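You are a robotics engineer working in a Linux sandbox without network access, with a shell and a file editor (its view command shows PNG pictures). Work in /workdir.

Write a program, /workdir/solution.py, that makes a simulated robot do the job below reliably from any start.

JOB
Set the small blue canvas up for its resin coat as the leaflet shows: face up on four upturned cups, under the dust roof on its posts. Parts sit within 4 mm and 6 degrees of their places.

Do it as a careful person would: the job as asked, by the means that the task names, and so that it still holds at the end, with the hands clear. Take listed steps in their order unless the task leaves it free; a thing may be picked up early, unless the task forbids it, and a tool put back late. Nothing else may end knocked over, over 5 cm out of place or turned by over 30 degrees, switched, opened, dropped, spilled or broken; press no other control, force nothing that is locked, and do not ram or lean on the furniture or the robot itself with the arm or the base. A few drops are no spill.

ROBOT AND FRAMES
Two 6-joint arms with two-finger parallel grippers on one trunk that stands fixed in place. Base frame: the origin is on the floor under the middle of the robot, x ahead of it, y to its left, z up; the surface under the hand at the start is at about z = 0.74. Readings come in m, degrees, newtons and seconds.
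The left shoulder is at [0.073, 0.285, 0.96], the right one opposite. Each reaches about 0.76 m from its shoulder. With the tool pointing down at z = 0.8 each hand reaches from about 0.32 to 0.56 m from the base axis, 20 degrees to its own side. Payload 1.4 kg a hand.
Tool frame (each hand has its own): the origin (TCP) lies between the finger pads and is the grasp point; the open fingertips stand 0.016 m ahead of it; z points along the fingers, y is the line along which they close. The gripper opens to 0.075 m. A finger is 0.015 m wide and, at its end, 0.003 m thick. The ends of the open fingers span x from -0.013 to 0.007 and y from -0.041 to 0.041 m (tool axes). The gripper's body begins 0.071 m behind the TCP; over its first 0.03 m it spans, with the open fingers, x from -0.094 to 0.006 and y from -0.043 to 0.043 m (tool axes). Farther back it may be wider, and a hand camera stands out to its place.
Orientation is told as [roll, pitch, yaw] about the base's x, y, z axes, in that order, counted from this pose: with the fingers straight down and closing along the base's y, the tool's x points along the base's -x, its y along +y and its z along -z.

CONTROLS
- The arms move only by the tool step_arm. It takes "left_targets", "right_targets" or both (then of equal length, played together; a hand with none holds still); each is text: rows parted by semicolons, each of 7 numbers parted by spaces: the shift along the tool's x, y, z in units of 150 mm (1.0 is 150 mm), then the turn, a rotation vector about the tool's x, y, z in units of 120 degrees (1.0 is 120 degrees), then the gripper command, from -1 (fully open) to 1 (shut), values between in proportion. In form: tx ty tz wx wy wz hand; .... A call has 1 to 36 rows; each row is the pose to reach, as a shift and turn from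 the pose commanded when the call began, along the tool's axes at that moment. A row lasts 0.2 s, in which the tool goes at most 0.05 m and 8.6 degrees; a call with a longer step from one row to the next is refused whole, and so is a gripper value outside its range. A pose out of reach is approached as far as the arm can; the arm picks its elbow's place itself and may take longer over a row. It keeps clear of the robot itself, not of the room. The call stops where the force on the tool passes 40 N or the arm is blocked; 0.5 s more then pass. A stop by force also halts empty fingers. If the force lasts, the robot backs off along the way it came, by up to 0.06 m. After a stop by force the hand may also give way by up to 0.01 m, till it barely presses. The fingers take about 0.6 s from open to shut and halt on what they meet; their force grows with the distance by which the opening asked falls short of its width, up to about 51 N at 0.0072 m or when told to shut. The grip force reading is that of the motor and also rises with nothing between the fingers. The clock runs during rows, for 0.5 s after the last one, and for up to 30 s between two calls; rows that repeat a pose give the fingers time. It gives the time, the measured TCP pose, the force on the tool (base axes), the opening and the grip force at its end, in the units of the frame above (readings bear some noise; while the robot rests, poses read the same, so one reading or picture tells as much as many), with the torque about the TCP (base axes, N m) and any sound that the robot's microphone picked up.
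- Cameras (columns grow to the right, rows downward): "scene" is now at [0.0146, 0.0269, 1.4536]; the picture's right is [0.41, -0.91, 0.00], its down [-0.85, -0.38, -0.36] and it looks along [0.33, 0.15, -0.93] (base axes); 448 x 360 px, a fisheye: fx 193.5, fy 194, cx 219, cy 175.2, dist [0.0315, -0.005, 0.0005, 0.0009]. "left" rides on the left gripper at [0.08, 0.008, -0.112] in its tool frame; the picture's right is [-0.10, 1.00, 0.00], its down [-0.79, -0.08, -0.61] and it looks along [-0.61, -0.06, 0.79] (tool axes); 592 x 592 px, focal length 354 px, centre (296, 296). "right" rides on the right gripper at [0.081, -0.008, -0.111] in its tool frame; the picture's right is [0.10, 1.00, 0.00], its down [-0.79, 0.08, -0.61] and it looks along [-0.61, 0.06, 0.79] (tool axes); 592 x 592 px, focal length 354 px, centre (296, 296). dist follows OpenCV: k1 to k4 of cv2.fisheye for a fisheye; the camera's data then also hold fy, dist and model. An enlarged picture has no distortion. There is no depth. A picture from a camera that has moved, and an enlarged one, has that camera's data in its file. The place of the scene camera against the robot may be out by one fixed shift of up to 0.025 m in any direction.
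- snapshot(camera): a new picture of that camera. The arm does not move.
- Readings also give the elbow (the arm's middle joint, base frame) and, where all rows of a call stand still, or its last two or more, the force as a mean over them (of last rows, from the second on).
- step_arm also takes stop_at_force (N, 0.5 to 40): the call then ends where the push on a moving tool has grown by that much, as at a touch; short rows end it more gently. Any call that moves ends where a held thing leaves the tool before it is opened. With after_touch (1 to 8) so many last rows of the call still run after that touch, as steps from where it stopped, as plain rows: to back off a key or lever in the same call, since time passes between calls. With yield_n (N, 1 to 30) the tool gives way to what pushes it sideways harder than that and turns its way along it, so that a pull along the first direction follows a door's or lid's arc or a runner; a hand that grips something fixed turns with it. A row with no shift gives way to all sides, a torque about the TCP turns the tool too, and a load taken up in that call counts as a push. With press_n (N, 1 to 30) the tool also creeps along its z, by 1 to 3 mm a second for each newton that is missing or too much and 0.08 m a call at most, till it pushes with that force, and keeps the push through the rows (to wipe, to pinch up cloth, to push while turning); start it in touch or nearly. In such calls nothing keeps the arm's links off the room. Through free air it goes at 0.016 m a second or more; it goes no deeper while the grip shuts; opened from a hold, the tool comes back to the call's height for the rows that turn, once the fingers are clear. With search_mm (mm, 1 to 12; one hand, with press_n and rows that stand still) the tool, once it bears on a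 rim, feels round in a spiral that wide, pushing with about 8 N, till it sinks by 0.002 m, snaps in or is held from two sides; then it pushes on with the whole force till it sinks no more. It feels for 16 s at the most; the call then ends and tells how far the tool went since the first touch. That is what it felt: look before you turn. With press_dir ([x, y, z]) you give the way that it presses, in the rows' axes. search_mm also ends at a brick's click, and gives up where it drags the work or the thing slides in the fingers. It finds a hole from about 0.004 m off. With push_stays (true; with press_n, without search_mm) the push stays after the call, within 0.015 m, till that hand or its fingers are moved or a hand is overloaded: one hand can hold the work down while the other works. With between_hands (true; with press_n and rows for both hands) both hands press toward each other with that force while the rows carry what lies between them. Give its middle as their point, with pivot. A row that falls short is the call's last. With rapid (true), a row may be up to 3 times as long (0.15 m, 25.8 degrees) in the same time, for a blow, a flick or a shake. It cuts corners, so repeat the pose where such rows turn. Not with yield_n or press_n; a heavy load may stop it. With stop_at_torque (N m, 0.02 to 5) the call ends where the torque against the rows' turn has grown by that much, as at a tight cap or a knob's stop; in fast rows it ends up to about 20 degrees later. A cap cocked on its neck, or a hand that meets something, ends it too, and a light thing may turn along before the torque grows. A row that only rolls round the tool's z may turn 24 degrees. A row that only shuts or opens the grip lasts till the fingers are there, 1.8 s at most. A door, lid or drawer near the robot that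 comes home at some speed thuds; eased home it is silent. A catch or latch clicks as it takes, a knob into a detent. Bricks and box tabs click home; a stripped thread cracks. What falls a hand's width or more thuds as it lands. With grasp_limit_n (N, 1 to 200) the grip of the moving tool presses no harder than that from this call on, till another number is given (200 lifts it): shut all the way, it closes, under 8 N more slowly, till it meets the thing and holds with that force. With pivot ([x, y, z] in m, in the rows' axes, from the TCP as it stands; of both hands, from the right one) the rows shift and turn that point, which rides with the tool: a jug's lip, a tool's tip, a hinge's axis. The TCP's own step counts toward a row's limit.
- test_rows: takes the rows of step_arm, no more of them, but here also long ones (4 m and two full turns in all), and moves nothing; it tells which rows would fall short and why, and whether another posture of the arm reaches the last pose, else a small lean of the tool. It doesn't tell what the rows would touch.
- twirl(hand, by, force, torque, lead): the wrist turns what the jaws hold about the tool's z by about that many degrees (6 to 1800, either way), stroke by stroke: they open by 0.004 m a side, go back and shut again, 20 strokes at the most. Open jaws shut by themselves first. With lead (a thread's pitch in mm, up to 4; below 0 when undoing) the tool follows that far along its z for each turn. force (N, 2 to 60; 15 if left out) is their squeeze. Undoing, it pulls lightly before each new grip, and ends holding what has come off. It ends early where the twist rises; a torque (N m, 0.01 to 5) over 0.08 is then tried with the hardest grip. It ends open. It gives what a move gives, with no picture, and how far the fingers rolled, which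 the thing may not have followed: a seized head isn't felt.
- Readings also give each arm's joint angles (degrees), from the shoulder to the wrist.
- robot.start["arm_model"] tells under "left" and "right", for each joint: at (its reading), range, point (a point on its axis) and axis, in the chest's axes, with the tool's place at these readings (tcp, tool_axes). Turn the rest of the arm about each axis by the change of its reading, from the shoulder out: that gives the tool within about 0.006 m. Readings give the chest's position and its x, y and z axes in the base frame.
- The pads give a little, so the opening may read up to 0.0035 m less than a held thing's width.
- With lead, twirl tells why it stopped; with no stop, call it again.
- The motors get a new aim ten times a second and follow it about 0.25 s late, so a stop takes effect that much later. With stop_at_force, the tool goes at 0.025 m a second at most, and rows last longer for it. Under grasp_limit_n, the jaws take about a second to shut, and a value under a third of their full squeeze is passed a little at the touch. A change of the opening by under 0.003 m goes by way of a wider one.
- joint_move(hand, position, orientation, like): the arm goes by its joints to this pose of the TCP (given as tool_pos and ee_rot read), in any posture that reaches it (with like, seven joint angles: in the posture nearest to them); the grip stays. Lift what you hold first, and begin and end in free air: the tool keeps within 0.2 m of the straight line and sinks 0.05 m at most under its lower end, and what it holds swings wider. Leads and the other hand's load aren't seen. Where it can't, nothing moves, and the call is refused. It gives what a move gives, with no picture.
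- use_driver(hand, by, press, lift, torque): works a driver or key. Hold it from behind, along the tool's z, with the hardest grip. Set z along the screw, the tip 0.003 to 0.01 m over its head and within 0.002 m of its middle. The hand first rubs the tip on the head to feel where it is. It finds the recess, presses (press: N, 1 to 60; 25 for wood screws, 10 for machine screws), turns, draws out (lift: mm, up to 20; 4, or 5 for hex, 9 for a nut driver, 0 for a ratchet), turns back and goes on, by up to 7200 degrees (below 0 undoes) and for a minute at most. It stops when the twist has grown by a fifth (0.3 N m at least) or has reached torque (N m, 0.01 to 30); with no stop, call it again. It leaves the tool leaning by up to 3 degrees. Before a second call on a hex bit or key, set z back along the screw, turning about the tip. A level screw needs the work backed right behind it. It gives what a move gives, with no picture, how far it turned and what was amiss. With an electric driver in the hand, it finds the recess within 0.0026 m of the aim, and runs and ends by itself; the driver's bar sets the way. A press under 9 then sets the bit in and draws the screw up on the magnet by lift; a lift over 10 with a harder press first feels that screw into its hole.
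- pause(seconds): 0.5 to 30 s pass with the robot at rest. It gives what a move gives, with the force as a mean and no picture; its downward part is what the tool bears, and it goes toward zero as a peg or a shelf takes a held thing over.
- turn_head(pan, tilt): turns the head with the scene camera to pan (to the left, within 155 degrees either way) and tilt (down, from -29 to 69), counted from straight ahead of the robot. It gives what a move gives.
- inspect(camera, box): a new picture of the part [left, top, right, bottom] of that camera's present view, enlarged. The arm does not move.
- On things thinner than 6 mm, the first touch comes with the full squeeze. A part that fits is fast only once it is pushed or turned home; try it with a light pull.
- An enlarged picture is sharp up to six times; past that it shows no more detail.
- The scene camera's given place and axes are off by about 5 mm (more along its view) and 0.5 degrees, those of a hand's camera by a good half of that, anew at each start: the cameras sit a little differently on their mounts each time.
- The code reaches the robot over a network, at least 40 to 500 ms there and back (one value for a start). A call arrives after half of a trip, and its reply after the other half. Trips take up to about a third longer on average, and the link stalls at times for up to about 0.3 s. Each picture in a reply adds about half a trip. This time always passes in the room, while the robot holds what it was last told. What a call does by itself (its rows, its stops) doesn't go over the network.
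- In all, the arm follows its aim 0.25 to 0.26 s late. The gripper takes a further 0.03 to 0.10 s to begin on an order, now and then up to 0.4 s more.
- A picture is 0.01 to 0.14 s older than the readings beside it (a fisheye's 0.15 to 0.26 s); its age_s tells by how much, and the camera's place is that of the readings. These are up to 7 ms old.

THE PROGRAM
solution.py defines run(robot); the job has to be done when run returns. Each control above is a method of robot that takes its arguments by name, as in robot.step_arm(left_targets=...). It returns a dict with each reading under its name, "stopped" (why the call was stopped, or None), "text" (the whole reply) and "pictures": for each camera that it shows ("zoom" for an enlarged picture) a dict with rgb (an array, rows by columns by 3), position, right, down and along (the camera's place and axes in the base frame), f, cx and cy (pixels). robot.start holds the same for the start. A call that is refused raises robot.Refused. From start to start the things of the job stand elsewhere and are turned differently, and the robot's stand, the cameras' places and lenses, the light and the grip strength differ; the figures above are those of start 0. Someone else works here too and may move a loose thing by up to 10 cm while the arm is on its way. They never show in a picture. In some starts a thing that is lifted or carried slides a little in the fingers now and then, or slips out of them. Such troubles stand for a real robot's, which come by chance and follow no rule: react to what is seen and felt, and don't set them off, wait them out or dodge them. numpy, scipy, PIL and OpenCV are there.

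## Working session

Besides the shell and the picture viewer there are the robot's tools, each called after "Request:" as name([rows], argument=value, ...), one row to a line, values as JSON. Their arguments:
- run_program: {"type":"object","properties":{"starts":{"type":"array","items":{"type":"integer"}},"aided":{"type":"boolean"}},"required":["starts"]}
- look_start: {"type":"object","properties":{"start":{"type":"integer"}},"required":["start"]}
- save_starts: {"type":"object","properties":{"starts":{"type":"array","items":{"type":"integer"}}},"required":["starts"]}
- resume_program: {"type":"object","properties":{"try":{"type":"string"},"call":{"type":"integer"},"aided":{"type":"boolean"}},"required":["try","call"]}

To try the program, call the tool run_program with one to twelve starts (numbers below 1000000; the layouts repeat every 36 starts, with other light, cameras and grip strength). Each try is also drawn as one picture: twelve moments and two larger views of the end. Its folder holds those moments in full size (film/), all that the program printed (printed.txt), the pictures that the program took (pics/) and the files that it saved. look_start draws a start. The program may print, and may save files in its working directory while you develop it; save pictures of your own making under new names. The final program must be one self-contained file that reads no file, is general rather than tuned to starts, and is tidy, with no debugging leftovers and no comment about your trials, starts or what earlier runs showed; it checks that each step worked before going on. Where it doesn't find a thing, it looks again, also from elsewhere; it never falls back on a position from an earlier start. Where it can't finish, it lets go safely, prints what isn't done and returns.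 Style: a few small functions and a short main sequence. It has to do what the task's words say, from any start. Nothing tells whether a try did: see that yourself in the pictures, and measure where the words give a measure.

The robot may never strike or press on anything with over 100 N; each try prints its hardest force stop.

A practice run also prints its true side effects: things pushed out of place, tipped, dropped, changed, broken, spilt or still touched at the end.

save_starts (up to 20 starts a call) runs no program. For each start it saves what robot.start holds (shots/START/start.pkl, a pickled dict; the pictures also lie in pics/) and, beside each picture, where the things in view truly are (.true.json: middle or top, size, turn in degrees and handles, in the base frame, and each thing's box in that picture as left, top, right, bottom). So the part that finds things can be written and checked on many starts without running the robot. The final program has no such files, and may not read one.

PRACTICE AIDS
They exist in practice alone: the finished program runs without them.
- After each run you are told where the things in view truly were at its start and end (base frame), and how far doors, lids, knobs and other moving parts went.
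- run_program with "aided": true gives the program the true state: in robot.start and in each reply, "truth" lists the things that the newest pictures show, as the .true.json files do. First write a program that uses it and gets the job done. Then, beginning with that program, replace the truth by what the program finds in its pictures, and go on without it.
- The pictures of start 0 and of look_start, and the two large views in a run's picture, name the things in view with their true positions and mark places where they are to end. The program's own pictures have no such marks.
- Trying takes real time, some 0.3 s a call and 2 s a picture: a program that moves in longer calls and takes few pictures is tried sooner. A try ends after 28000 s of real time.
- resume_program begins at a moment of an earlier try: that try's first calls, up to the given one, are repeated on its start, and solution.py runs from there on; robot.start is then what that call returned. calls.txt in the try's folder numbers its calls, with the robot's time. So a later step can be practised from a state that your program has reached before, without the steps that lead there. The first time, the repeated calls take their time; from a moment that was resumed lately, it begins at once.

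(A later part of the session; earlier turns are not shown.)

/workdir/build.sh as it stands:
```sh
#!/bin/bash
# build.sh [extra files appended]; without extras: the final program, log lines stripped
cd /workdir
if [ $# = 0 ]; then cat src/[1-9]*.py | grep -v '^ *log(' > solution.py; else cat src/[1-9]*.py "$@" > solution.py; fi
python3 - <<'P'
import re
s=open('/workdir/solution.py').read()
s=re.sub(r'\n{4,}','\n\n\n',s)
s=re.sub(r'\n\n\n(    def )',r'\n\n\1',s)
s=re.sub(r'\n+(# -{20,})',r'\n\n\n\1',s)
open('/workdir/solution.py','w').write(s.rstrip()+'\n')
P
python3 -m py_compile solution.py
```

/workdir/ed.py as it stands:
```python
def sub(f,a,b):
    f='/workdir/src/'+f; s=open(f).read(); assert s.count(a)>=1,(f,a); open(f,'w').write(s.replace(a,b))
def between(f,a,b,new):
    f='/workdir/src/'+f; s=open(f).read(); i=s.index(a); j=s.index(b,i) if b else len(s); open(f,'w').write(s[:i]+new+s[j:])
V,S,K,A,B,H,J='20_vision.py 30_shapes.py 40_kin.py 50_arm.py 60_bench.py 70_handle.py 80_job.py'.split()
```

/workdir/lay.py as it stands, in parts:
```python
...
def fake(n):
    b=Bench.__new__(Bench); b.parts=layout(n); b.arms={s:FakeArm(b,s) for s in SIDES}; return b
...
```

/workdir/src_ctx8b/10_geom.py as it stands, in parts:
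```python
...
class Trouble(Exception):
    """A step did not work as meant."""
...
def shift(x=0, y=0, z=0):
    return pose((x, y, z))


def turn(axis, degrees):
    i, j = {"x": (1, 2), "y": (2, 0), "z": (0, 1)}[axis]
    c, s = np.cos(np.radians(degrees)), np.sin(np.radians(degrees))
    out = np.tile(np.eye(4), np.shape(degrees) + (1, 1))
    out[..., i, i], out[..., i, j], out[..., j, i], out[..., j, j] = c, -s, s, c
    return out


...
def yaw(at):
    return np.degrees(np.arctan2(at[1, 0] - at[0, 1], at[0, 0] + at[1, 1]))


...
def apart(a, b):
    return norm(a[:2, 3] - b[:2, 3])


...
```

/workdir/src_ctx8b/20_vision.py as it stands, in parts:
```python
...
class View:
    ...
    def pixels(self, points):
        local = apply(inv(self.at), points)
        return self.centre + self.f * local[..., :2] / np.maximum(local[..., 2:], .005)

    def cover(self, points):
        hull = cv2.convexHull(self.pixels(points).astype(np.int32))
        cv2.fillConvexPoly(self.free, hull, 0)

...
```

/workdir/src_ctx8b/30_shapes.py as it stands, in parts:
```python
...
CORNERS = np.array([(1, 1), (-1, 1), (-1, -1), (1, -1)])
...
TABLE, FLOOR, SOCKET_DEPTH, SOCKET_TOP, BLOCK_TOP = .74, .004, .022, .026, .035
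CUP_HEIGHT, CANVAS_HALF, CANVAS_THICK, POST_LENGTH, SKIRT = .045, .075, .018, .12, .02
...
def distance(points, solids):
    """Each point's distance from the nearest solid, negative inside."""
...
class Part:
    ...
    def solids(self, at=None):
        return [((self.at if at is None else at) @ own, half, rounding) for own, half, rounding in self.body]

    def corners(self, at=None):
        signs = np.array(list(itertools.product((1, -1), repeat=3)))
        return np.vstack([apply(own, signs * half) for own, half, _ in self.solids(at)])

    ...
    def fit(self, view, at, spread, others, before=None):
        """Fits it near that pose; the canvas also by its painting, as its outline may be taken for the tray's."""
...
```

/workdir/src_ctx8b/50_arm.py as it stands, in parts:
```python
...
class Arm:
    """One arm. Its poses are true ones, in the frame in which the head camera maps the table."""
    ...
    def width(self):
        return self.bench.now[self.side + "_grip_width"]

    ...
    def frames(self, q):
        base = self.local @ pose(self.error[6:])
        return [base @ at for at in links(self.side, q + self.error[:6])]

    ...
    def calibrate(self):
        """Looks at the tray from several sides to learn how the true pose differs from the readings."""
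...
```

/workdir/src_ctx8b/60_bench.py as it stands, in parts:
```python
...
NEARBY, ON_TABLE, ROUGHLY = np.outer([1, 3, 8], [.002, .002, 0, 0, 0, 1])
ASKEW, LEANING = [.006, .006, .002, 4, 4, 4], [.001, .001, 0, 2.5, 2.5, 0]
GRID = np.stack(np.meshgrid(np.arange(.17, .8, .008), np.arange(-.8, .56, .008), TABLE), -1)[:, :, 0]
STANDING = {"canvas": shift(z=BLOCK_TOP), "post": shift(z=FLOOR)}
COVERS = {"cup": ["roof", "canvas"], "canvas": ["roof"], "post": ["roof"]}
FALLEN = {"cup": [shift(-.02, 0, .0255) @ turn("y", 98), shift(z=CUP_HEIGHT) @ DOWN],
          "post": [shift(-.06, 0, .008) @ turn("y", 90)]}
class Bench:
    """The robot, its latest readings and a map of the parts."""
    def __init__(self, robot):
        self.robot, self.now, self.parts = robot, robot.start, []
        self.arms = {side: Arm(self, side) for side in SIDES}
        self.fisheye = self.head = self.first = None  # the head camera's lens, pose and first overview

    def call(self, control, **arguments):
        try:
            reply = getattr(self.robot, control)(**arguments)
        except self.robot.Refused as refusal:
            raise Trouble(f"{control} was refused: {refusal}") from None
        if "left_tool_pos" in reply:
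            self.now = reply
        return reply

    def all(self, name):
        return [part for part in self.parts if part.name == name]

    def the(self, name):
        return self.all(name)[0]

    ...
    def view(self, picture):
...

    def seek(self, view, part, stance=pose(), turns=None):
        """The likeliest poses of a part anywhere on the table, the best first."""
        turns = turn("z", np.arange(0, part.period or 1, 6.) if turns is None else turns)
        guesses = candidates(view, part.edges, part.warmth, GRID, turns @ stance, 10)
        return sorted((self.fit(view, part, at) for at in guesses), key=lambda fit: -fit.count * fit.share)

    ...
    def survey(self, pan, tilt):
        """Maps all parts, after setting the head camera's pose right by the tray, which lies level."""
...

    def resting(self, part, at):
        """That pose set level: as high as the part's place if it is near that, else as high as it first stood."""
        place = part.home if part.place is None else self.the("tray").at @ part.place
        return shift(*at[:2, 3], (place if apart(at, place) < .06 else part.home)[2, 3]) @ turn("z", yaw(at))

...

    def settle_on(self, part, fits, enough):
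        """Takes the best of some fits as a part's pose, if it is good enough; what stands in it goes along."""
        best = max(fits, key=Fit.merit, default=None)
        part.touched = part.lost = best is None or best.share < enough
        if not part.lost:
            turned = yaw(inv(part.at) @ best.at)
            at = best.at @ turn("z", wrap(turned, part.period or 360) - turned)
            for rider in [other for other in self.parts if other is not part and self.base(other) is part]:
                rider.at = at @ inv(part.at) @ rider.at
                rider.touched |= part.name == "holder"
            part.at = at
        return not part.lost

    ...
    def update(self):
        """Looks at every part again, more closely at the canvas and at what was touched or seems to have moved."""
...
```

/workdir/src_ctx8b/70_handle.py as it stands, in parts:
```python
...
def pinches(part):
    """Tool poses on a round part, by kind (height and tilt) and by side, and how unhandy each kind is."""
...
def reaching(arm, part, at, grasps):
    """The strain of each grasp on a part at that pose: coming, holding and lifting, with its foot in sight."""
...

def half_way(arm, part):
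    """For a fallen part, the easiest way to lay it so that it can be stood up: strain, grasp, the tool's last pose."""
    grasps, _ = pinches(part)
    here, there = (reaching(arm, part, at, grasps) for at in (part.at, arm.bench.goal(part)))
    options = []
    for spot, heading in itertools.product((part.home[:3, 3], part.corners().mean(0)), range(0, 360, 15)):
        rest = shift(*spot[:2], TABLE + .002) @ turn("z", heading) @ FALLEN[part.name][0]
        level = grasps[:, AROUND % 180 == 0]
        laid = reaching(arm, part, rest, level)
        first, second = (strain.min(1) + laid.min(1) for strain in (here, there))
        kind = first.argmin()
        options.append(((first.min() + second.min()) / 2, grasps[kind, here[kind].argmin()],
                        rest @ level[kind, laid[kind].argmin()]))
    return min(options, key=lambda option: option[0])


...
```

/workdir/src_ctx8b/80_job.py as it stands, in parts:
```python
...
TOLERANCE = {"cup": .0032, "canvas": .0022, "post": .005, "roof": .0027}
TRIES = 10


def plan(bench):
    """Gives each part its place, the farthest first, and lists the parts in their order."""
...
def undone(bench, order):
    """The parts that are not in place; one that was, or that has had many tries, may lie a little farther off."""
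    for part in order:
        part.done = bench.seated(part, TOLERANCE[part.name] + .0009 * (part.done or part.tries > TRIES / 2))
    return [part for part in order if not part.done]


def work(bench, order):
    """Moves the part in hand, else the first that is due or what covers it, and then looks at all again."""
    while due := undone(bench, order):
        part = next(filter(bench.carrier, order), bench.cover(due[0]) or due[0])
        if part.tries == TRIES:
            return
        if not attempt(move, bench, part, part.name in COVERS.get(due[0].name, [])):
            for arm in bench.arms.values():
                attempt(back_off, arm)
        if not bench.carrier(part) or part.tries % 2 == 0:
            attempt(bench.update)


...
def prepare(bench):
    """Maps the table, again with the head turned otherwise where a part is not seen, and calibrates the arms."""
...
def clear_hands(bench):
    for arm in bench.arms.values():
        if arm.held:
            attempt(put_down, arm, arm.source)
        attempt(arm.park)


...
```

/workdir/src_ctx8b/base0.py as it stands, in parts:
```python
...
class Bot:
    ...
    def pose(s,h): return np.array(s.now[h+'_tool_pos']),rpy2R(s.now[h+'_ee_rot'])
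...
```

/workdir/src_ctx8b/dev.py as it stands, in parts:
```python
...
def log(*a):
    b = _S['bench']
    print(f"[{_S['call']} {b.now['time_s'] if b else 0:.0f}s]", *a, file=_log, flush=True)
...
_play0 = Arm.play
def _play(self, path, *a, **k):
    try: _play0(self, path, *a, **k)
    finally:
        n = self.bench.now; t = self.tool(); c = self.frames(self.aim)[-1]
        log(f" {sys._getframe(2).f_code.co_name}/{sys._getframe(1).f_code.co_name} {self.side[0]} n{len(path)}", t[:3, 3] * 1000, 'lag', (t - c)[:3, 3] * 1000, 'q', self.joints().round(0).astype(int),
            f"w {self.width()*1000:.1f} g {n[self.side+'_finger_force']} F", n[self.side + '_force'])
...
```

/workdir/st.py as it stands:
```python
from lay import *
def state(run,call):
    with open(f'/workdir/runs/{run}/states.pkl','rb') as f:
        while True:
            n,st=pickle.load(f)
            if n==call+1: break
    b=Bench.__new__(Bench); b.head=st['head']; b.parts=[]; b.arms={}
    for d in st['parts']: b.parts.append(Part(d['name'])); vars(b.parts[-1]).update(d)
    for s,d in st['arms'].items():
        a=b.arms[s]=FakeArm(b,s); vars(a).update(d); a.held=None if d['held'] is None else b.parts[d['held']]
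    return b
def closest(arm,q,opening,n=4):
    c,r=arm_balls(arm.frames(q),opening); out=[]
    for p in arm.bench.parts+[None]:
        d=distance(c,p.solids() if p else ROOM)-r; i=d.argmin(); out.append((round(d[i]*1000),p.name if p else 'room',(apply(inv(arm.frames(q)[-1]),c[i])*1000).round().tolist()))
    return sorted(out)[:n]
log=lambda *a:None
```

```bash
cd /workdir && python3 - <<'E'
import sys; sys.path.insert(0,'/workdir')
from ed import *
sub(H,'''def half_way(arm, part):''','''def free_spot(arm, part):
    """A spot amid the parts that has room round it and is handy for that arm."""
    others = [other for other in arm.bench.parts if other is not part]
    homes = np.array([other.home[:2, 3] for other in others])
    spots = GRID[np.all((GRID[..., :2] > homes.min(0)) & (GRID[..., :2] < homes.max(0)), -1)]
    room = distance(spots + [0, 0, .02], [s for other in others for s in other.solids()])
    reach = norm(spots[:, :2] - arm.frames(arm.rest)[0][:2, 3], axis=1)
    return spots[np.argmax(np.minimum(room, .08) - abs(reach - .42) / 5)]


def half_way(arm, part):''')
sub(H,'''    options = []
    for spot, heading in itertools.product((part.home[:3, 3], part.corners().mean(0)), range(0, 360, 15)):''','''    options, spots = [], (part.home[:3, 3], part.corners().mean(0), free_spot(arm, part))
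    for spot, heading in itertools.product(spots, range(0, 360, 15)):''')
E
cat > f1.py <<'E'
from st import *
b=state('041_start40',42)
cup=max(b.all('cup'),key=lambda p:p.at[0,3])
arm=b.arms['right']
print(free_spot(arm,cup),free_spot(b.arms['left'],cup))
for x in (.6,.7):
    row=[]
    for h in range(0,360,30):
        cup.at=shift(x,-.24,TABLE)@turn('z',h)@FALLEN['cup'][0]; g,_=pinches(cup)
        row.append((round(min(99,half_way(arm,cup)[0])),round(min(99,reaching(arm,cup,cup.at,g).min()))))
    print(x,row)
cup.at=shift(.714,-.236,TABLE)@turn('z',-47)@FALLEN['cup'][0]; print(half_way(arm,cup))
for n in range(24):
    b=fake(n)
    if len(b.all('cup'))<4 or not b.all('holder') or not b.all('leaflet') or not b.all('canvas'): continue
    print(n,[free_spot(a,b.all('cup')[0])[:2] for a in b.arms.values()])
E
time python3 f1.py
```

```text
[ 0.58 -0.32  0.74] [ 0.24 -0.06  0.74]
0.6 [(27, 1), (27, 16), (21, 1), (17, 3), (16, 4), (15, 1), (15, 1), (19, 7), (15, 1), (17, 3), (19, 3), (22, 2)]
0.7 [(99, 3), (99, 4), (64, 14), (29, 20), (28, 24), (17, 6), (15, 2), (15, 2), (18, 7), (25, 18), (30, 19), (43, 8)]
(np.float64(37.76842165035652), array([[ 0.24, -0.71,  0.66, -0.  ],
       [ 0.24,  0.71,  0.66, -0.  ],
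       [-0.94,  0.  ,  0.34,  0.03],
       [ 0.  ,  0.  ,  0.  ,  1.  ]]), array([[ 0.25,  0.97, -0.05,  0.58],
       [ 0.94, -0.26, -0.2 , -0.33],
       [-0.21,  0.  , -0.98,  0.77],
       [ 0.  ,  0.  ,  0.  ,  1.  ]]))
0 [array([ 0.27, -0.18]), array([ 0.63, -0.31])]
2 [array([ 0.31, -0.13]), array([ 0.67, -0.32])]
4 [array([ 0.27, -0.14]), array([ 0.58, -0.26])]
6 [array([0.34, 0.  ]), array([0.34, 0.  ])]
7 [array([ 0.27, -0.09]), array([ 0.31, -0.11])]
9 [array([ 0.33, -0.1 ]), array([ 0.65, -0.25])]
12 [array([ 0.24, -0.06]), array([0.24, 0.06])]
13 [array([ 0.3 , -0.14]), array([ 0.65, -0.34])]
15 [array([ 0.31, -0.02]), array([ 0.66, -0.34])]
17 [array([ 0.25, -0.13]), array([ 0.33, -0.24])]
20 [array([ 0.28, -0.04]), array([0.28, 0.04])]
21 [array([ 0.23, -0.14]), array([ 0.59, -0.35])]
real	0m9.987s
user	0m14.477s
sys	0m0.291s
```

```bash
cd /workdir && python3 - <<'E'
import sys; sys.path.insert(0,'/workdir')
from ed import *
between(H,'def free_spot(arm, part):','def half_way(arm, part):','''def free_spots(bench, part):
    """Where a part can be laid: where it is, where it stood, and the roomiest spots amid the others."""
    others = [other for other in bench.parts if other is not part]
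    homes = np.array([other.home[:2, 3] for other in others])
    grid = GRID[np.all((GRID[..., :2] > homes.min(0) + .03) & (GRID[..., :2] < homes.max(0) - .03), -1)]
    room = distance(grid + [0, 0, .01], [s for other in others for s in other.solids()])
    spots = [part.corners().mean(0), part.home[:3, 3]]
    while room.max() > .04:
        spots.append(grid[room.argmax()])
        room[norm(grid - spots[-1], axis=1) < .08] = 0
    return spots


''')
sub(H,'''    options, spots = [], (part.home[:3, 3], part.corners().mean(0), free_spot(arm, part))
    for spot, heading in itertools.product(spots, range(0, 360, 15)):''','''    options = []
    for spot, heading in itertools.product(free_spots(arm.bench, part), range(0, 360, 15)):''')
E
grep -n "def half_way" -B3 -A16 src/70_handle.py; cat ed.py
```

```text
87-    return spots
88-
89-
90:def half_way(arm, part):
91-    """For a fallen part, the easiest way to lay it so that it can be stood up: strain, grasp, the tool's last pose."""
92-    grasps, _ = pinches(part)
93-    here, there = (reaching(arm, part, at, grasps) for at in (part.at, arm.bench.goal(part)))
94-    options = []
95-    for spot, heading in itertools.product(free_spots(arm.bench, part), range(0, 360, 15)):
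96-        rest = shift(*spot[:2], TABLE + .002) @ turn("z", heading) @ FALLEN[part.name][0]
97-        level = grasps[:, AROUND % 180 == 0]
98-        laid = reaching(arm, part, rest, level)
99-        first, second = (strain.min(1) + laid.min(1) for strain in (here, there))
100-        kind = first.argmin()
101-        options.append(((first.min() + second.min()) / 2, grasps[kind, here[kind].argmin()],
102-                        rest @ level[kind, laid[kind].argmin()]))
103-    return min(options, key=lambda option: option[0])
104-
105-
106-def take(arm, part, hold):
def sub(f,a,b):
    f='/workdir/src/'+f; s=open(f).read(); assert s.count(a)>=1,(f,a); open(f,'w').write(s.replace(a,b))
def between(f,a,b,new):
    f='/workdir/src/'+f; s=open(f).read(); i=s.index(a); j=s.index(b,i) if b else len(s); open(f,'w').write(s[:i]+new+s[j:])
V,S,K,A,B,H,J='20_vision.py 30_shapes.py 40_kin.py 50_arm.py 60_bench.py 70_handle.py 80_job.py'.split()
```

```bash
cd /workdir && python3 - <<'E'
import sys; sys.path.insert(0,'/workdir')
from ed import *
sub(H,'while room.max() > .04:','while room.max() > part.corners(pose())[:, 2].mean() + .02:')
E
sed -i 's/^print(free_spot.*/print(np.array(free_spots(b,cup)))/; s/\[free_spot(a,b.all(.cup.)\[0\])\[:2\] for a in b.arms.values()\]/len(free_spots(b,b.all("cup")[0]))/' f1.py; time python3 f1.py
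```

```text
[[ 0.65 -0.34  0.76]
 [ 0.65 -0.34  0.74]
 [ 0.61 -0.28  0.74]
 [ 0.57 -0.21  0.74]
 [ 0.31 -0.13  0.74]
 [ 0.31 -0.21  0.74]
 [ 0.27  0.19  0.74]]
0.6 [(27, 1), (27, 16), (21, 1), (21, 3), (17, 4), (16, 1), (16, 1), (21, 7), (16, 1), (17, 3), (20, 3), (22, 2)]
0.7 [(50, 3), (38, 4), (37, 14), (29, 20), (30, 24), (20, 6), (18, 2), (18, 2), (20, 7), (25, 18), (30, 19), (37, 8)]
(np.float64(37.98501169047259), array([[ 0.24, -0.71,  0.66, -0.  ],
       [ 0.24,  0.71,  0.66, -0.  ],
       [-0.94,  0.  ,  0.34,  0.03],
       [ 0.  ,  0.  ,  0.  ,  1.  ]]), array([[ 0.  ,  1.  , -0.  ,  0.57],
       [ 0.98, -0.  , -0.21, -0.22],
       [-0.21,  0.  , -0.98,  0.77],
       [ 0.  ,  0.  ,  0.  ,  1.  ]]))
0 7
2 7
4 6
6 5
7 9
9 4
12 7
13 10
15 7
17 5
20 7
21 6
real	0m20.354s
user	0m24.709s
sys	0m0.330s
```

```bash
cd /workdir && cat > /tmp/s1.py <<'E'
def run(robot):
    robot.start.update(robot.pause(seconds=.5))
    robot.start['pictures'] = {s: robot.snapshot(camera=s)['pictures'][s] for s in ('left', 'right', 'scene')}
    _S['call'] = 54 + 4
    b = Bench(robot); b.survey(-10, 58)
    for arm in b.arms.values(): arm.calibrate()
    cups = b.all('cup'); cup = max(cups, key=lambda c: (c.lost, c.at[0, 3])); cup.at = cup.home = shift(.667, -.33, TABLE); cup.touched = True
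    px = b.first.pixels(np.array([[.72, -.236, .76]]))[0].astype(int); b.first.tone[px[1]-25:px[1]+25, px[0]-25:px[0]+25] = 0
    order = plan(b); b.update()
    work(b, order[:2])
E
./build.sh src/dev.py /tmp/s1.py
```

```text
(no output)
```

Request:
resume_program(try="044_start112", call=54, aided=true)

```text
start 112: the program ran to its end; ended at 535 s after 272 calls; force stops 10, the hardest at 40 N; side effects: none; picture: runs/045_start112/film.png
truly, at the start (base frame, m): drip tray middle [0.406, 0.05, 0.753], turned -93.0 degrees; riser cup middle [0.237, -0.159, 0.762], turned 74.0 degrees; riser cup middle [0.276, -0.261, 0.762], turned -90.0 degrees; riser cup middle [0.268, -0.337, 0.762], turned 74.0 degrees; riser cup middle [0.654, -0.334, 0.762], turned -93.0 degrees; small blue canvas middle [0.427, -0.193, 0.784], turned -94.0 degrees; roof post middle [0.343, -0.317, 0.804], turned -89.0 degrees; roof post middle [0.387, -0.316, 0.804], turned -89.0 degrees; roof post middle [0.431, -0.315, 0.804], turned -89.0 degrees; roof post middle [0.475, -0.314, 0.804], turned -89.0 degrees; dust roof middle [0.375, 0.324, 0.766], turned -13.0 degrees; post holder middle [0.409, -0.316, 0.753], turned -89.0 degrees; yellow t-shirt middle [0.393, -0.581, 0.766], its own corners (two of the hem, then the upper outer ends) [[0.411, -0.589, 0.741], [0.377, -0.531, 0.741], [0.355, -0.494, 0.745], [0.459, -0.654, 0.741]], the middle of its top edge [0.392, -0.466, 0.741], 24% lying open; coating leaflet middle [0.64, 0.082, 0.873], turned -87.0 degrees
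truly, at the end (base frame, m): drip tray middle [0.406, 0.05, 0.753], turned -93.0 degrees; riser cup middle [0.237, -0.159, 0.762], turned 74.0 degrees; riser cup middle [0.276, -0.261, 0.762], turned -90.0 degrees; riser cup middle [0.268, -0.337, 0.762], turned 74.0 degrees; riser cup middle [0.712, -0.239, 0.762], turned 29.0 degrees; small blue canvas middle [0.427, -0.193, 0.784], turned -94.0 degrees; roof post middle [0.343, -0.317, 0.804], turned -89.0 degrees; roof post middle [0.387, -0.316, 0.804], turned -89.0 degrees; roof post middle [0.431, -0.315, 0.804], turned -89.0 degrees; roof post middle [0.475, -0.314, 0.804], turned -89.0 degrees; dust roof middle [0.375, 0.324, 0.766], turned -13.0 degrees; yellow t-shirt middle [0.393, -0.581, 0.766], its own corners (two of the hem, then the upper outer ends) [[0.411, -0.589, 0.741], [0.377, -0.531, 0.741], [0.355, -0.494, 0.745], [0.459, -0.654, 0.741]], the middle of its top edge [0.392, -0.466, 0.741], 24% lying open; red tape gun middle [0.395, 0.589, 0.769], turned 10.0 degrees; brown carton back bottom flap middle [0.273, 0.865, 0.751], turned to 0.0 degrees (shut 90.0, open 0.0); post holder middle [0.409, -0.316, 0.753], turned -89.0 degrees
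truly, parts that move: brown carton back bottom flap turns from 90 (shut) to 0 (open) degrees: 0 at the start, 0 to 0 on the way, 0 at the end; brown carton right bottom flap turns from 90 (shut) to 0 (open) degrees: -0 at the start, -0 to -0 on the way, -0 at the end; brown carton right wall turns from 90 (shut) to 0 (open) degrees: 2 at the start, 2 to 2 on the way, 2 at the end
Trouble: the right arm stopped: stopped in row 6 (right hand): the force on the tool passed its limit at 40 N (the readings are from after the stop); the commanded pose is now the measured one
Trouble: the right arm stopped: stopped in row 4 (right hand): the force on the tool passed its limit at 40 N (the readings are from after the stop); the commanded pose is now the measured one
Trouble: the right arm stopped: stopped in row 6 (right hand): the force on the tool passed its limit at 40 N (the readings are from after the stop); the commanded pose is now the measured one
Trouble: the right arm stopped: stopped in row 1 (right hand): the force on the tool passed its limit at 40 N (the readings are from after the stop); the commanded pose is now the measured one
Trouble: the right arm stopped: stopped in row 4 (right hand): the force on the tool passed its limit at 40 N (the readings are from after the stop); the commanded pose is now the measured one
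Trouble: the right arm stopped: stopped in row 4 (right hand): the force on the tool passed its limit at 40 N (the readings are from after the stop); the commanded pose is now the measured one
Trouble: the right arm stopped: stopped in row 5 (right hand): the force on the tool passed its limit at 40 N (the readings are from after the stop); the commanded pose is now the measured one
Trouble: the right arm stopped: stopped in row 6 (right hand): the force on the tool passed its limit at 40 N (the readings are from after the stop); the commanded pose is now the measured one
Trouble: the right arm stopped: stopped in row 1 (right hand): the force on the tool passed its limit at 40 N (the readings are from after the stop); the commanded pose is now the measured one
Trouble: the right arm stopped: stopped in row 1 (right hand): the force on the tool passed its limit at 40 N (the readings are from after the stop); the commanded pose is now the measured one
```

```bash
cd /workdir && grep -n "==" runs/045_start112/log.txt | head -2; awk '/\] ==/{n++} n==1' runs/045_start112/log.txt | head -14 | cut -c1-230; grep -A1 STOPPED runs/045_start112/log.txt | grep -v "TROUBLE\|^--" | cut -c1-60
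```

```text
59:[115 204s] == cup [ 711.1 -216.2  765.2] yaw -46.6 lean 97.6 -> [469.4 101.8 744. ] yaw 87.3 lean 0.0
81:[136 248s] == cup [ 711.1 -216.2  765.2] yaw -46.6 lean 97.6 -> [469.4 101.8 744. ] yaw 87.3 lean 0.0
[115 204s] == cup [ 711.1 -216.2  765.2] yaw -46.6 lean 97.6 -> [469.4 101.8 744. ] yaw 87.3 lean 0.0
[115 204s]    easiest right 34.4
[116 229s]  pinch/travel r n20 [ 679.5 -246.4  822.8] lag [-2.1 -4.6  3.6] q [  0  54  72  12   5 -60] w 70.1 g 0.0 F [-0.6, 0.5, 0.3]
[117 229s]   fit41 pinch/register cup sh 1.00 n 60 [ 707.  -226.1  760.6] yaw -47.2 lean 97.6 d [-4.1 -9.9 -4.6] T [712, -239, 762] 29.0 98 E [-0.9 -7.7 -4.3]
[118 233s]  pinch/glide r n14 [ 707.6 -239.4  786.1] lag [ 0.   0.2 -2.7] q [  0  64  62  11   5 -60] w 70.1 g 0.0 F [-1.3, 0.2, 0.8]
[119 233s]   fit42 pinch/register cup sh 1.00 n 60 [ 711.1 -218.7  764.9] yaw -47.0 lean 97.3 d [-0.  -2.5 -0.3] T [712, -239, 762] 29.0 98 E [ 3.2 -0.2  0.1]
[120 235s] STOPPED step_arm stopped in row 6 (right hand): the force on the tool passed its limit at 40 N (the readings are from after the stop); the commanded pose is now the measured one
[120 235s] TROUBLE the right arm stopped: stopped in row 6 (right hand): the force on the tool passed its limit at 40 N (the readings are from after the stop); the commanded pose is now the measured one
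[120 235s]  pinch/glide r n18 [ 710.6 -235.8  783.1] lag [0. 0. 0.] q [  0  68  52  21   5 -60] w 68.8 g 0.0 F [5.2, -0.1, 0.5]
[122 239s]  release/grip r n4 [ 712.1 -234.5  783.8] lag [1.5 1.4 0.8] q [  0  68  52  20   4 -60] w 74.4 g 0.1 F [-5.0, -0.4, 1.7]
[123 242s]  withdraw/glide r n12 [ 683.2 -234.7  818.7] lag [ 2.6  3.7 -4.3] q [  0  56  67  16   5 -60] w 74.5 g 0.1 F [-2.1, 0.2, 0.0]
[125 248s]  park/travel r n20 [ 135.5 -531.4  999.8] lag [ 2.9 -0.  -4.2] q [-75  -1 100  74   1   0] w 74.5 g 0.0 F [1.4, -2.2, -0.1]
[130 248s]   fit43 relocate/refit tray sh 0.91 n 491 [417.1  54.2 740. ] yaw 87.3 lean 0.0 d [0. 0. 0.] T [406, 50, 753] -93.0 0 E [0. 0. 0.]
[131 248s]   fit44 relocate/refit tray sh 0.91 n 490 [417.1  54.1 740. ] yaw 87.3 lean 0.0 d [ 0.  -0.1  0. ] T [406, 50, 753] -93.0 0 E [ 0.  -0.1  0. ]
[120 235s] STOPPED step_arm stopped in row 6 (right hand): t
[141 265s] STOPPED step_arm stopped in row 4 (right hand): t
[162 296s] STOPPED step_arm stopped in row 6 (right hand): t
[184 330s] STOPPED step_arm stopped in row 1 (right hand): t
[204 359s] STOPPED step_arm stopped in row 4 (right hand): t
[225 389s] STOPPED step_arm stopped in row 4 (right hand): t
[246 419s] STOPPED step_arm stopped in row 5 (right hand): t
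[267 450s] STOPPED step_arm stopped in row 6 (right hand): t
[288 483s] STOPPED step_arm stopped in row 1 (right hand): t
[310 517s] STOPPED step_arm stopped in row 1 (right hand): t
```

```bash
cd /workdir && python3 - <<'E'
import sys; sys.path.insert(0,'/workdir')
from ed import *
sub(B,'''        self.robot, self.now, self.parts = robot, robot.start, []
''','''        self.robot, self.now, self.parts = robot, robot.start, []
        self.knocks = 0  # stops by force so far
''')
sub(B,'''            self.now = reply
        return reply''','''            self.now = reply
        self.knocks += "force" in (reply["stopped"] or "")
        return reply''')
sub(J,'TRIES = 10\n','TRIES, KNOCKS = 10, 3  # it gives up after so many tries at one part, or stops by force in all\n')
sub(J,'if part.tries == TRIES:','if part.tries == TRIES or bench.knocks >= KNOCKS:')
sub(B,'''    def seek(self, view, part, stance=pose(), turns=None):''','''    def seek(self, view, part, stance=pose(), turns=None, places=GRID):''')
sub(B,'part.warmth, GRID, turns','part.warmth, places, turns')
between(B,'    def resting(self','    def settle_on(','''    def ground(self, points, part):
        """Those points set down on the table or on the other flat parts that lie on it."""
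        points = points * [1, 1, 0] + [0, 0, TABLE]
        for base, top in [(self.the(name), top) for name, top in TOPS.items() if name != part.name]:
            over = distance(points * [1, 1, 0] + [0, 0, base.at[2, 3] + top / 2], base.solids()) < 0
            points[..., 2] = np.where(over, base.at[2, 3] + top, points[..., 2])
        return points

    def resting(self, part, at):
        """That pose set level: as high as the part's place if it is near that, else no lower than it first stood."""
        place = part.home if part.place is None else self.the("tray").at @ part.place
        height = place[2, 3] if apart(at, place) < .06 else max(part.home[2, 3], self.ground(at[:3, 3], part)[2])
        return shift(*at[:2, 3], height) @ turn("z", yaw(at))

    def guesses(self, view, part):
        """Where in a view, apart from others of its kind, a part may stand or have fallen, each with its spread."""
        for other in self.all(part.name):
            if other is not part and not other.lost:
                view.cover(np.vstack([other.corners(shift(*corner * .003) @ other.at) for corner in CORNERS]))
        places = self.ground(GRID, part) if part.name in FALLEN else GRID
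        upright = self.seek(view, part, STANDING.get(part.name, pose()), places=places)[:2]
        found = [(self.resting(part, fit.at), ON_TABLE) for fit in upright]
        view.cover(self.the("leaflet").corners()[:8])
        for stance in FALLEN.get(part.name, []):
            found += [(fit.at, ASKEW) for fit in self.seek(view, part, stance, np.arange(0, 360, 8), places)[:2]]
        return found

''')
sub(B,'COVERS = {','TOPS = {"tray": FLOOR, "canvas": CANVAS_THICK, "roof": SKIRT + .002}\nCOVERS = {')
E
cat > src/drop.py <<'E'

# ---- practice drops
_play1 = Arm.play
_rng = np.random.default_rng()
def _dropping(self, path, *a, **k):
    p = self.held
    if p and p.name == DROP and sys._getframe(2).f_code.co_name == 'hover' and not getattr(p, 'dropped', 0) and len(path) > 8:
        p.dropped = 1
        if _rng.random() < CHANCE:
            n = _rng.integers(1, len(path) - 3); o = np.r_[[0.] * n, [self.width() + .012] * 3]
            log('DROP', p.name, n, len(path))
            try: _play0(self, path[:len(o)], o)
            except Trouble: pass
            _play0(self, [self.aim] * 3); _play0(self, [self.aim] * 6, 0)
            raise Trouble('dropped')
    sys._getframe(0); return _play(self, path, *a, **k)
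Arm.play = _dropping
def run(robot):
    b = Bench(robot); prepare(b); order = [p for p in plan(b) if p.name in ONLY]
    work(b, order); print('LEFT', [p.name for p in undone(b, order)]); clear_hands(b)
E
cat > /tmp/c.py <<'E'
DROP, CHANCE, ONLY = 'cup', .6, ['cup']
E
./build.sh src/dev.py src/drop.py /tmp/c.py
```

```text
(no output)
```

Request:
run_program(starts=[119,120,124,125,126,127], aided=true)

```text
start 119: the program ran to its end; ended at 329 s after 190 calls; force stops 0; side effects: none; picture: runs/046_start119/film.png
truly, at the start (base frame, m): drip tray middle [0.468, -0.035, 0.753], turned 78.0 degrees; riser cup middle [0.337, -0.247, 0.762], turned 161.0 degrees; riser cup middle [0.428, -0.246, 0.762], turned -94.0 degrees; riser cup middle [0.388, -0.363, 0.762], turned 26.0 degrees; small blue canvas middle [0.556, -0.245, 0.784], turned -90.0 degrees; roof post middle [0.481, -0.376, 0.804], turned -85.0 degrees; roof post middle [0.525, -0.372, 0.804], turned -85.0 degrees; roof post middle [0.569, -0.368, 0.804], turned -85.0 degrees; roof post middle [0.613, -0.365, 0.804], turned -85.0 degrees; dust roof middle [0.445, 0.263, 0.766], turned -103.0 degrees; yellow t-shirt middle [0.493, -0.631, 0.766], its own corners (two of the hem, then the upper outer ends) [[0.511, -0.639, 0.741], [0.477, -0.581, 0.741], [0.455, -0.544, 0.745], [0.559, -0.704, 0.741]], the middle of its top edge [0.492, -0.516, 0.741], 24% lying open; canvas block middle [0.556, -0.245, 0.757], turned -90.0 degrees; post holder middle [0.547, -0.37, 0.753], turned -85.0 degrees
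truly, at the end (base frame, m): drip tray middle [0.468, -0.036, 0.753], turned 78.0 degrees; riser cup middle [0.409, -0.075, 0.766], turned -174.0 degrees; riser cup middle [0.43, 0.023, 0.766], turned -64.0 degrees; riser cup middle [0.508, -0.095, 0.766], turned 109.0 degrees; riser cup middle [0.527, 0.003, 0.766], turned -143.0 degrees; small blue canvas middle [0.556, -0.245, 0.784], turned -90.0 degrees; roof post middle [0.481, -0.376, 0.804], turned -85.0 degrees; dust roof middle [0.445, 0.263, 0.766], turned -103.0 degrees; yellow t-shirt middle [0.493, -0.631, 0.766], its own corners (two of the hem, then the upper outer ends) [[0.511, -0.639, 0.741], [0.477, -0.581, 0.741], [0.455, -0.544, 0.745], [0.559, -0.704, 0.741]], the middle of its top edge [0.492, -0.516, 0.741], 24% lying open; brown carton back bottom flap middle [0.372, 0.815, 0.751], turned to 0.0 degrees (shut 90.0, open 0.0)
truly, parts that move: brown carton back bottom flap turns from 90 (shut) to 0 (open) degrees: 0 at the start, 0 to 0 on the way, 0 at the end; brown carton right bottom flap turns from 90 (shut) to 0 (open) degrees: -0 at the start, -0 to -0 on the way, -0 at the end
Trouble: dropped
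LEFT []

start 120: the program ran to its end; ended at 369 s after 205 calls; force stops 0; side effects: none; picture: runs/046_start120/film.png
truly, at the start (base frame, m): drip tray middle [0.409, -0.043, 0.753], turned -93.0 degrees; riser cup middle [0.241, -0.126, 0.762], turned 69.0 degrees; riser cup middle [0.238, -0.265, 0.762], turned 51.0 degrees; riser cup middle [0.262, -0.425, 0.762], turned -40.0 degrees; riser cup middle [0.33, -0.287, 0.762], turned -25.0 degrees; small blue canvas middle [0.459, -0.3, 0.784], turned -90.0 degrees; roof post middle [0.366, -0.443, 0.804], turned -86.0 degrees; roof post middle [0.41, -0.44, 0.804], turned -86.0 degrees; roof post middle [0.454, -0.437, 0.804], turned -86.0 degrees; roof post middle [0.497, -0.434, 0.804], turned -86.0 degrees; dust roof middle [0.394, 0.233, 0.766], turned 6.0 degrees; post holder middle [0.432, -0.439, 0.753], turned -86.0 degrees; coating leaflet middle [0.644, 0.004, 0.873], turned -89.0 degrees; yellow t-shirt middle [0.393, -0.681, 0.766], its own corners (two of the hem, then the upper outer ends) [[0.411, -0.689, 0.741], [0.377, -0.631, 0.741], [0.355, -0.594, 0.745], [0.459, -0.754, 0.741]], the middle of its top edge [0.392, -0.566, 0.741], 24% lying open
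truly, at the end (base frame, m): drip tray middle [0.409, -0.043, 0.753], turned -93.0 degrees; riser cup middle [0.362, 0.009, 0.766], turned 71.0 degrees; riser cup middle [0.356, -0.091, 0.766], turned 42.0 degrees; riser cup middle [0.456, -0.095, 0.766], turned 53.0 degrees; riser cup middle [0.463, 0.005, 0.766], turned -30.0 degrees; small blue canvas middle [0.459, -0.3, 0.784], turned -90.0 degrees; roof post middle [0.366, -0.443, 0.804], turned -86.0 degrees; roof post middle [0.41, -0.44, 0.804], turned -86.0 degrees; roof post middle [0.454, -0.437, 0.804], turned -86.0 degrees; roof post middle [0.497, -0.434, 0.804], turned -86.0 degrees; dust roof middle [0.394, 0.233, 0.766], turned 6.0 degrees; brown carton back bottom flap middle [0.272, 0.765, 0.751], turned to 0.0 degrees (shut 90.0, open 0.0); yellow t-shirt middle [0.393, -0.681, 0.766], its own corners (two of the hem, then the upper outer ends) [[0.411, -0.689, 0.741], [0.377, -0.631, 0.741], [0.355, -0.594, 0.745], [0.459, -0.754, 0.741]], the middle of its top edge [0.392, -0.566, 0.741], 24% lying open; red tape gun middle [0.395, 0.489, 0.769], turned 10.0 degrees; post holder middle [0.432, -0.439, 0.753], turned -86.0 degrees; brown carton back wall middle [0.361, 0.765, 0.751], turned to 178.0 degrees (shut 90.0, open 0.0)
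truly, parts that move: brown carton back bottom flap turns from 90 (shut) to 0 (open) degrees: 0 at the start, 0 to 0 on the way, 0 at the end; brown carton back wall turns from 90 (shut) to 0 (open) degrees: 178 at the start, 178 to 178 on the way, 178 at the end; brown carton right bottom flap turns from 90 (shut) to 0 (open) degrees: -0 at the start, -0 to -0 on the way, -0 at the end; brown carton right wall turns from 90 (shut) to 0 (open) degrees: 2 at the start, 2 to 2 on the way, 2 at the end
Trouble: dropped
Trouble: dropped
LEFT []

start 124: the program ran to its end; ended at 430 s after 225 calls; force stops 0; side effects: none; picture: runs/046_start124/film.png
truly, at the start (base frame, m): drip tray middle [0.492, -0.29, 0.753], turned -92.0 degrees; riser cup middle [0.329, -0.199, 0.762], turned 176.0 degrees; riser cup middle [0.36, -0.638, 0.762], turned -93.0 degrees; riser cup middle [0.332, -0.323, 0.762], turned 100.0 degrees; small blue canvas middle [0.526, -0.54, 0.784], turned -101.0 degrees; roof post middle [0.433, -0.681, 0.804], turned -86.0 degrees; roof post middle [0.476, -0.678, 0.804], turned -86.0 degrees; roof post middle [0.52, -0.675, 0.804], turned -86.0 degrees; roof post middle [0.564, -0.671, 0.804], turned -86.0 degrees; dust roof middle [0.464, -0.014, 0.766], turned 168.0 degrees; post holder middle [0.498, -0.676, 0.753], turned -86.0 degrees; canvas block middle [0.526, -0.54, 0.757], turned -101.0 degrees; red tape gun middle [0.495, 0.239, 0.769], turned 10.0 degrees
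truly, at the end (base frame, m): drip tray middle [0.493, -0.29, 0.753], turned -92.0 degrees; riser cup middle [0.443, -0.239, 0.766], turned 155.0 degrees; riser cup middle [0.541, -0.343, 0.766], turned 100.0 degrees; riser cup middle [0.545, -0.243, 0.766], turned -41.0 degrees; riser cup middle [0.442, -0.339, 0.766], turned 103.0 degrees; small blue canvas middle [0.526, -0.54, 0.784], turned -101.0 degrees; roof post middle [0.433, -0.681, 0.804], turned -86.0 degrees; roof post middle [0.476, -0.678, 0.804], turned -86.0 degrees; roof post middle [0.52, -0.675, 0.804], turned -86.0 degrees; roof post middle [0.564, -0.671, 0.804], turned -86.0 degrees; dust roof middle [0.464, -0.014, 0.766], turned 168.0 degrees; brown carton back bottom flap middle [0.372, 0.515, 0.751], turned to 0.0 degrees (shut 90.0, open 0.0); brown carton front bottom flap middle [0.372, 0.665, 0.742], turned to 0.0 degrees (shut 90.0, open 0.0); brown carton left bottom flap middle [0.376, 0.7, 0.748], turned to 0.0 degrees (shut 90.0, open 0.0); brown carton back wall middle [0.461, 0.515, 0.751], turned to 178.0 degrees (shut 90.0, open 0.0)
truly, parts that move: brown carton back bottom flap turns from 90 (shut) to 0 (open) degrees: 0 at the start, 0 to 0 on the way, 0 at the end; brown carton front bottom flap turns from 90 (shut) to 0 (open) degrees: 0 at the start, 0 to 0 on the way, 0 at the end; brown carton left bottom flap turns from 90 (shut) to 0 (open) degrees: 0 at the start, 0 to 0 on the way, 0 at the end; brown carton right bottom flap turns from 90 (shut) to 0 (open) degrees: -0 at the start, -0 to -0 on the way, -0 at the end; brown carton back wall turns from 90 (shut) to 0 (open) degrees: 178 at the start, 178 to 178 on the way, 178 at the end; brown carton right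 wall turns from 90 (shut) to 0 (open) degrees: 2 at the start, 2 to 2 on the way, 2 at the end
Trouble: dropped
Trouble: the cup is not where it was
Trouble: dropped
LEFT []

start 125: the program ran to its end; ended at 596 s after 330 calls; force stops 0; side effects: none; picture: runs/046_start125/film.png
truly, at the start (base frame, m): drip tray middle [0.369, 0.059, 0.753], turned -95.0 degrees; riser cup middle [0.272, -0.369, 0.762], turned -176.0 degrees; riser cup middle [0.238, -0.222, 0.762], turned -19.0 degrees; riser cup middle [0.256, -0.3, 0.762], turned -90.0 degrees; riser cup middle [0.35, -0.144, 0.762], turned -94.0 degrees; small blue canvas middle [0.477, -0.202, 0.784], turned -89.0 degrees; roof post middle [0.395, -0.328, 0.804], turned -92.0 degrees; roof post middle [0.439, -0.33, 0.804], turned -92.0 degrees; roof post middle [0.483, -0.331, 0.804], turned -92.0 degrees; roof post middle [0.527, -0.332, 0.804], turned -92.0 degrees; dust roof middle [0.381, 0.334, 0.766], turned -89.0 degrees; yellow t-shirt middle [0.393, -0.581, 0.766], its own corners (two of the hem, then the upper outer ends) [[0.411, -0.589, 0.741], [0.377, -0.53, 0.741], [0.355, -0.494, 0.745], [0.459, -0.654, 0.741]], the middle of its top edge [0.393, -0.466, 0.741], 24% lying open; post holder middle [0.461, -0.33, 0.753], turned -92.0 degrees; coating leaflet middle [0.611, 0.196, 0.873], turned -87.0 degrees
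truly, at the end (base frame, m): drip tray middle [0.369, 0.059, 0.753], turned -95.0 degrees; riser cup middle [0.324, 0.114, 0.766], turned 73.0 degrees; riser cup middle [0.415, 0.006, 0.766], turned 23.0 degrees; riser cup middle [0.316, 0.013, 0.766], turned 43.0 degrees; riser cup middle [0.424, 0.105, 0.766], turned -66.0 degrees; small blue canvas middle [0.477, -0.202, 0.784], turned -89.0 degrees; roof post middle [0.395, -0.328, 0.804], turned -92.0 degrees; roof post middle [0.439, -0.33, 0.804], turned -92.0 degrees; roof post middle [0.483, -0.331, 0.804], turned -92.0 degrees; roof post middle [0.527, -0.332, 0.804], turned -92.0 degrees; dust roof middle [0.381, 0.334, 0.766], turned -89.0 degrees; yellow t-shirt middle [0.393, -0.581, 0.766], its own corners (two of the hem, then the upper outer ends) [[0.411, -0.589, 0.741], [0.377, -0.53, 0.741], [0.355, -0.494, 0.745], [0.459, -0.654, 0.741]], the middle of its top edge [0.393, -0.466, 0.741], 24% lying open; red tape gun middle [0.395, 0.589, 0.769], turned 10.0 degrees; brown carton back bottom flap middle [0.272, 0.865, 0.751], turned to 0.0 degrees (shut 90.0, open 0.0); post holder middle [0.461, -0.33, 0.753], turned -92.0 degrees
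truly, parts that move: brown carton back bottom flap turns from 90 (shut) to 0 (open) degrees: 0 at the start, 0 to 0 on the way, 0 at the end; brown carton right bottom flap turns from 90 (shut) to 0 (open) degrees: -0 at the start, -0 to -0 on the way, -0 at the end
Trouble: dropped
Trouble: dropped
Trouble: the fingers missed the cup
Trouble: dropped
Trouble: dropped
LEFT []

start 126: the program ran to its end; ended at 587 s after 294 calls; force stops 0; side effects: none; picture: runs/046_start126/film.png
truly, at the start (base frame, m): drip tray middle [0.401, 0.061, 0.753], turned 91.0 degrees; riser cup middle [0.309, -0.134, 0.762], turned -76.0 degrees; riser cup middle [0.349, -0.334, 0.762], turned -72.0 degrees; riser cup middle [0.24, -0.33, 0.762], turned 106.0 degrees; riser cup middle [0.354, -0.246, 0.762], turned -179.0 degrees; small blue canvas middle [0.499, -0.204, 0.784], turned -89.0 degrees; roof post middle [0.444, -0.331, 0.804], turned -92.0 degrees; roof post middle [0.488, -0.332, 0.804], turned -92.0 degrees; roof post middle [0.532, -0.334, 0.804], turned -92.0 degrees; roof post middle [0.576, -0.336, 0.804], turned -92.0 degrees; dust roof middle [0.415, 0.326, 0.766], turned -91.0 degrees; yellow t-shirt middle [0.443, -0.581, 0.766], its own corners (two of the hem, then the upper outer ends) [[0.461, -0.589, 0.741], [0.427, -0.531, 0.741], [0.405, -0.494, 0.745], [0.509, -0.654, 0.741]], the middle of its top edge [0.442, -0.466, 0.741], 24% lying open; canvas block middle [0.499, -0.204, 0.757], turned -89.0 degrees; post holder middle [0.51, -0.333, 0.753], turned -92.0 degrees
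truly, at the end (base frame, m): drip tray middle [0.401, 0.061, 0.753], turned 91.0 degrees; riser cup middle [0.451, 0.112, 0.766], turned -40.0 degrees; riser cup middle [0.451, 0.011, 0.766], turned -154.0 degrees; riser cup middle [0.352, 0.01, 0.766], turned -179.0 degrees; riser cup middle [0.349, 0.109, 0.766], turned -129.0 degrees; small blue canvas middle [0.499, -0.204, 0.784], turned -89.0 degrees; roof post middle [0.444, -0.331, 0.804], turned -92.0 degrees; roof post middle [0.488, -0.332, 0.804], turned -92.0 degrees; roof post middle [0.532, -0.334, 0.804], turned -92.0 degrees; roof post middle [0.576, -0.336, 0.804], turned -92.0 degrees; dust roof middle [0.415, 0.326, 0.766], turned -91.0 degrees; yellow t-shirt middle [0.443, -0.581, 0.766], its own corners (two of the hem, then the upper outer ends) [[0.461, -0.589, 0.741], [0.427, -0.531, 0.741], [0.405, -0.494, 0.745], [0.509, -0.654, 0.741]], the middle of its top edge [0.442, -0.466, 0.741], 24% lying open; red tape gun middle [0.445, 0.589, 0.769], turned 10.0 degrees
truly, parts that move: brown carton right bottom flap turns from 90 (shut) to 0 (open) degrees: -0 at the start, -0 to -0 on the way, -0 at the end
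Trouble: the cup is not where it was
Trouble: dropped
Trouble: dropped
Trouble: dropped
LEFT []

start 127: the program ran to its end; ended at 583 s after 293 calls; force stops 0; side effects: none; picture: runs/046_start127/film.png
truly, at the start (base frame, m): drip tray middle [0.486, -0.105, 0.753], turned -90.0 degrees; riser cup middle [0.34, -0.296, 0.762], turned -102.0 degrees; riser cup middle [0.45, -0.291, 0.762], turned -110.0 degrees; riser cup middle [0.367, -0.537, 0.762], turned -12.0 degrees; riser cup middle [0.332, -0.142, 0.762], turned 100.0 degrees; small blue canvas middle [0.584, -0.366, 0.784], turned -90.0 degrees; roof post middle [0.482, -0.486, 0.804], turned -94.0 degrees; roof post middle [0.526, -0.489, 0.804], turned -94.0 degrees; roof post middle [0.57, -0.492, 0.804], turned -94.0 degrees; roof post middle [0.613, -0.496, 0.804], turned -94.0 degrees; dust roof middle [0.508, 0.168, 0.766], turned -80.0 degrees; yellow t-shirt middle [0.493, -0.731, 0.766], its own corners (two of the hem, then the upper outer ends) [[0.511, -0.739, 0.741], [0.477, -0.681, 0.741], [0.455, -0.644, 0.745], [0.559, -0.804, 0.741]], the middle of its top edge [0.492, -0.616, 0.741], 24% lying open; post holder middle [0.548, -0.491, 0.753], turned -94.0 degrees
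truly, at the end (base frame, m): drip tray middle [0.492, -0.135, 0.753], turned -95.0 degrees; riser cup middle [0.34, -0.296, 0.762], turned -102.0 degrees; riser cup middle [0.443, -0.321, 0.762], turned -116.0 degrees; riser cup middle [0.35, -0.417, 0.762], turned 172.0 degrees; riser cup middle [0.332, -0.142, 0.762], turned 100.0 degrees; small blue canvas middle [0.606, -0.393, 0.781], turned -107.0 degrees; roof post middle [0.482, -0.486, 0.804], turned -95.0 degrees; roof post middle [0.526, -0.49, 0.804], turned -95.0 degrees; roof post middle [0.569, -0.494, 0.804], turned -95.0 degrees; roof post middle [0.613, -0.498, 0.804], turned -95.0 degrees; dust roof middle [0.508, 0.168, 0.766], turned -80.0 degrees; brown carton back bottom flap middle [0.372, 0.715, 0.751], turned to 0.0 degrees (shut 90.0, open 0.0); brown carton back wall middle [0.461, 0.715, 0.751], turned to 178.0 degrees (shut 90.0, open 0.0)
truly, parts that move: brown carton back bottom flap turns from 90 (shut) to 0 (open) degrees: 0 at the start, 0 to 0 on the way, 0 at the end; brown carton back wall turns from 90 (shut) to 0 (open) degrees: 178 at the start, 178 to 178 on the way, 178 at the end; brown carton right bottom flap turns from 90 (shut) to 0 (open) degrees: -0 at the start, -0 to -0 on the way, -0 at the end; brown carton right wall turns from 90 (shut) to 0 (open) degrees: 2 at the start, 2 to 2 on the way, 2 at the end
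Trouble: dropped
Trouble: the fingers missed the cup
LEFT ['cup', 'cup', 'cup', 'cup']
```

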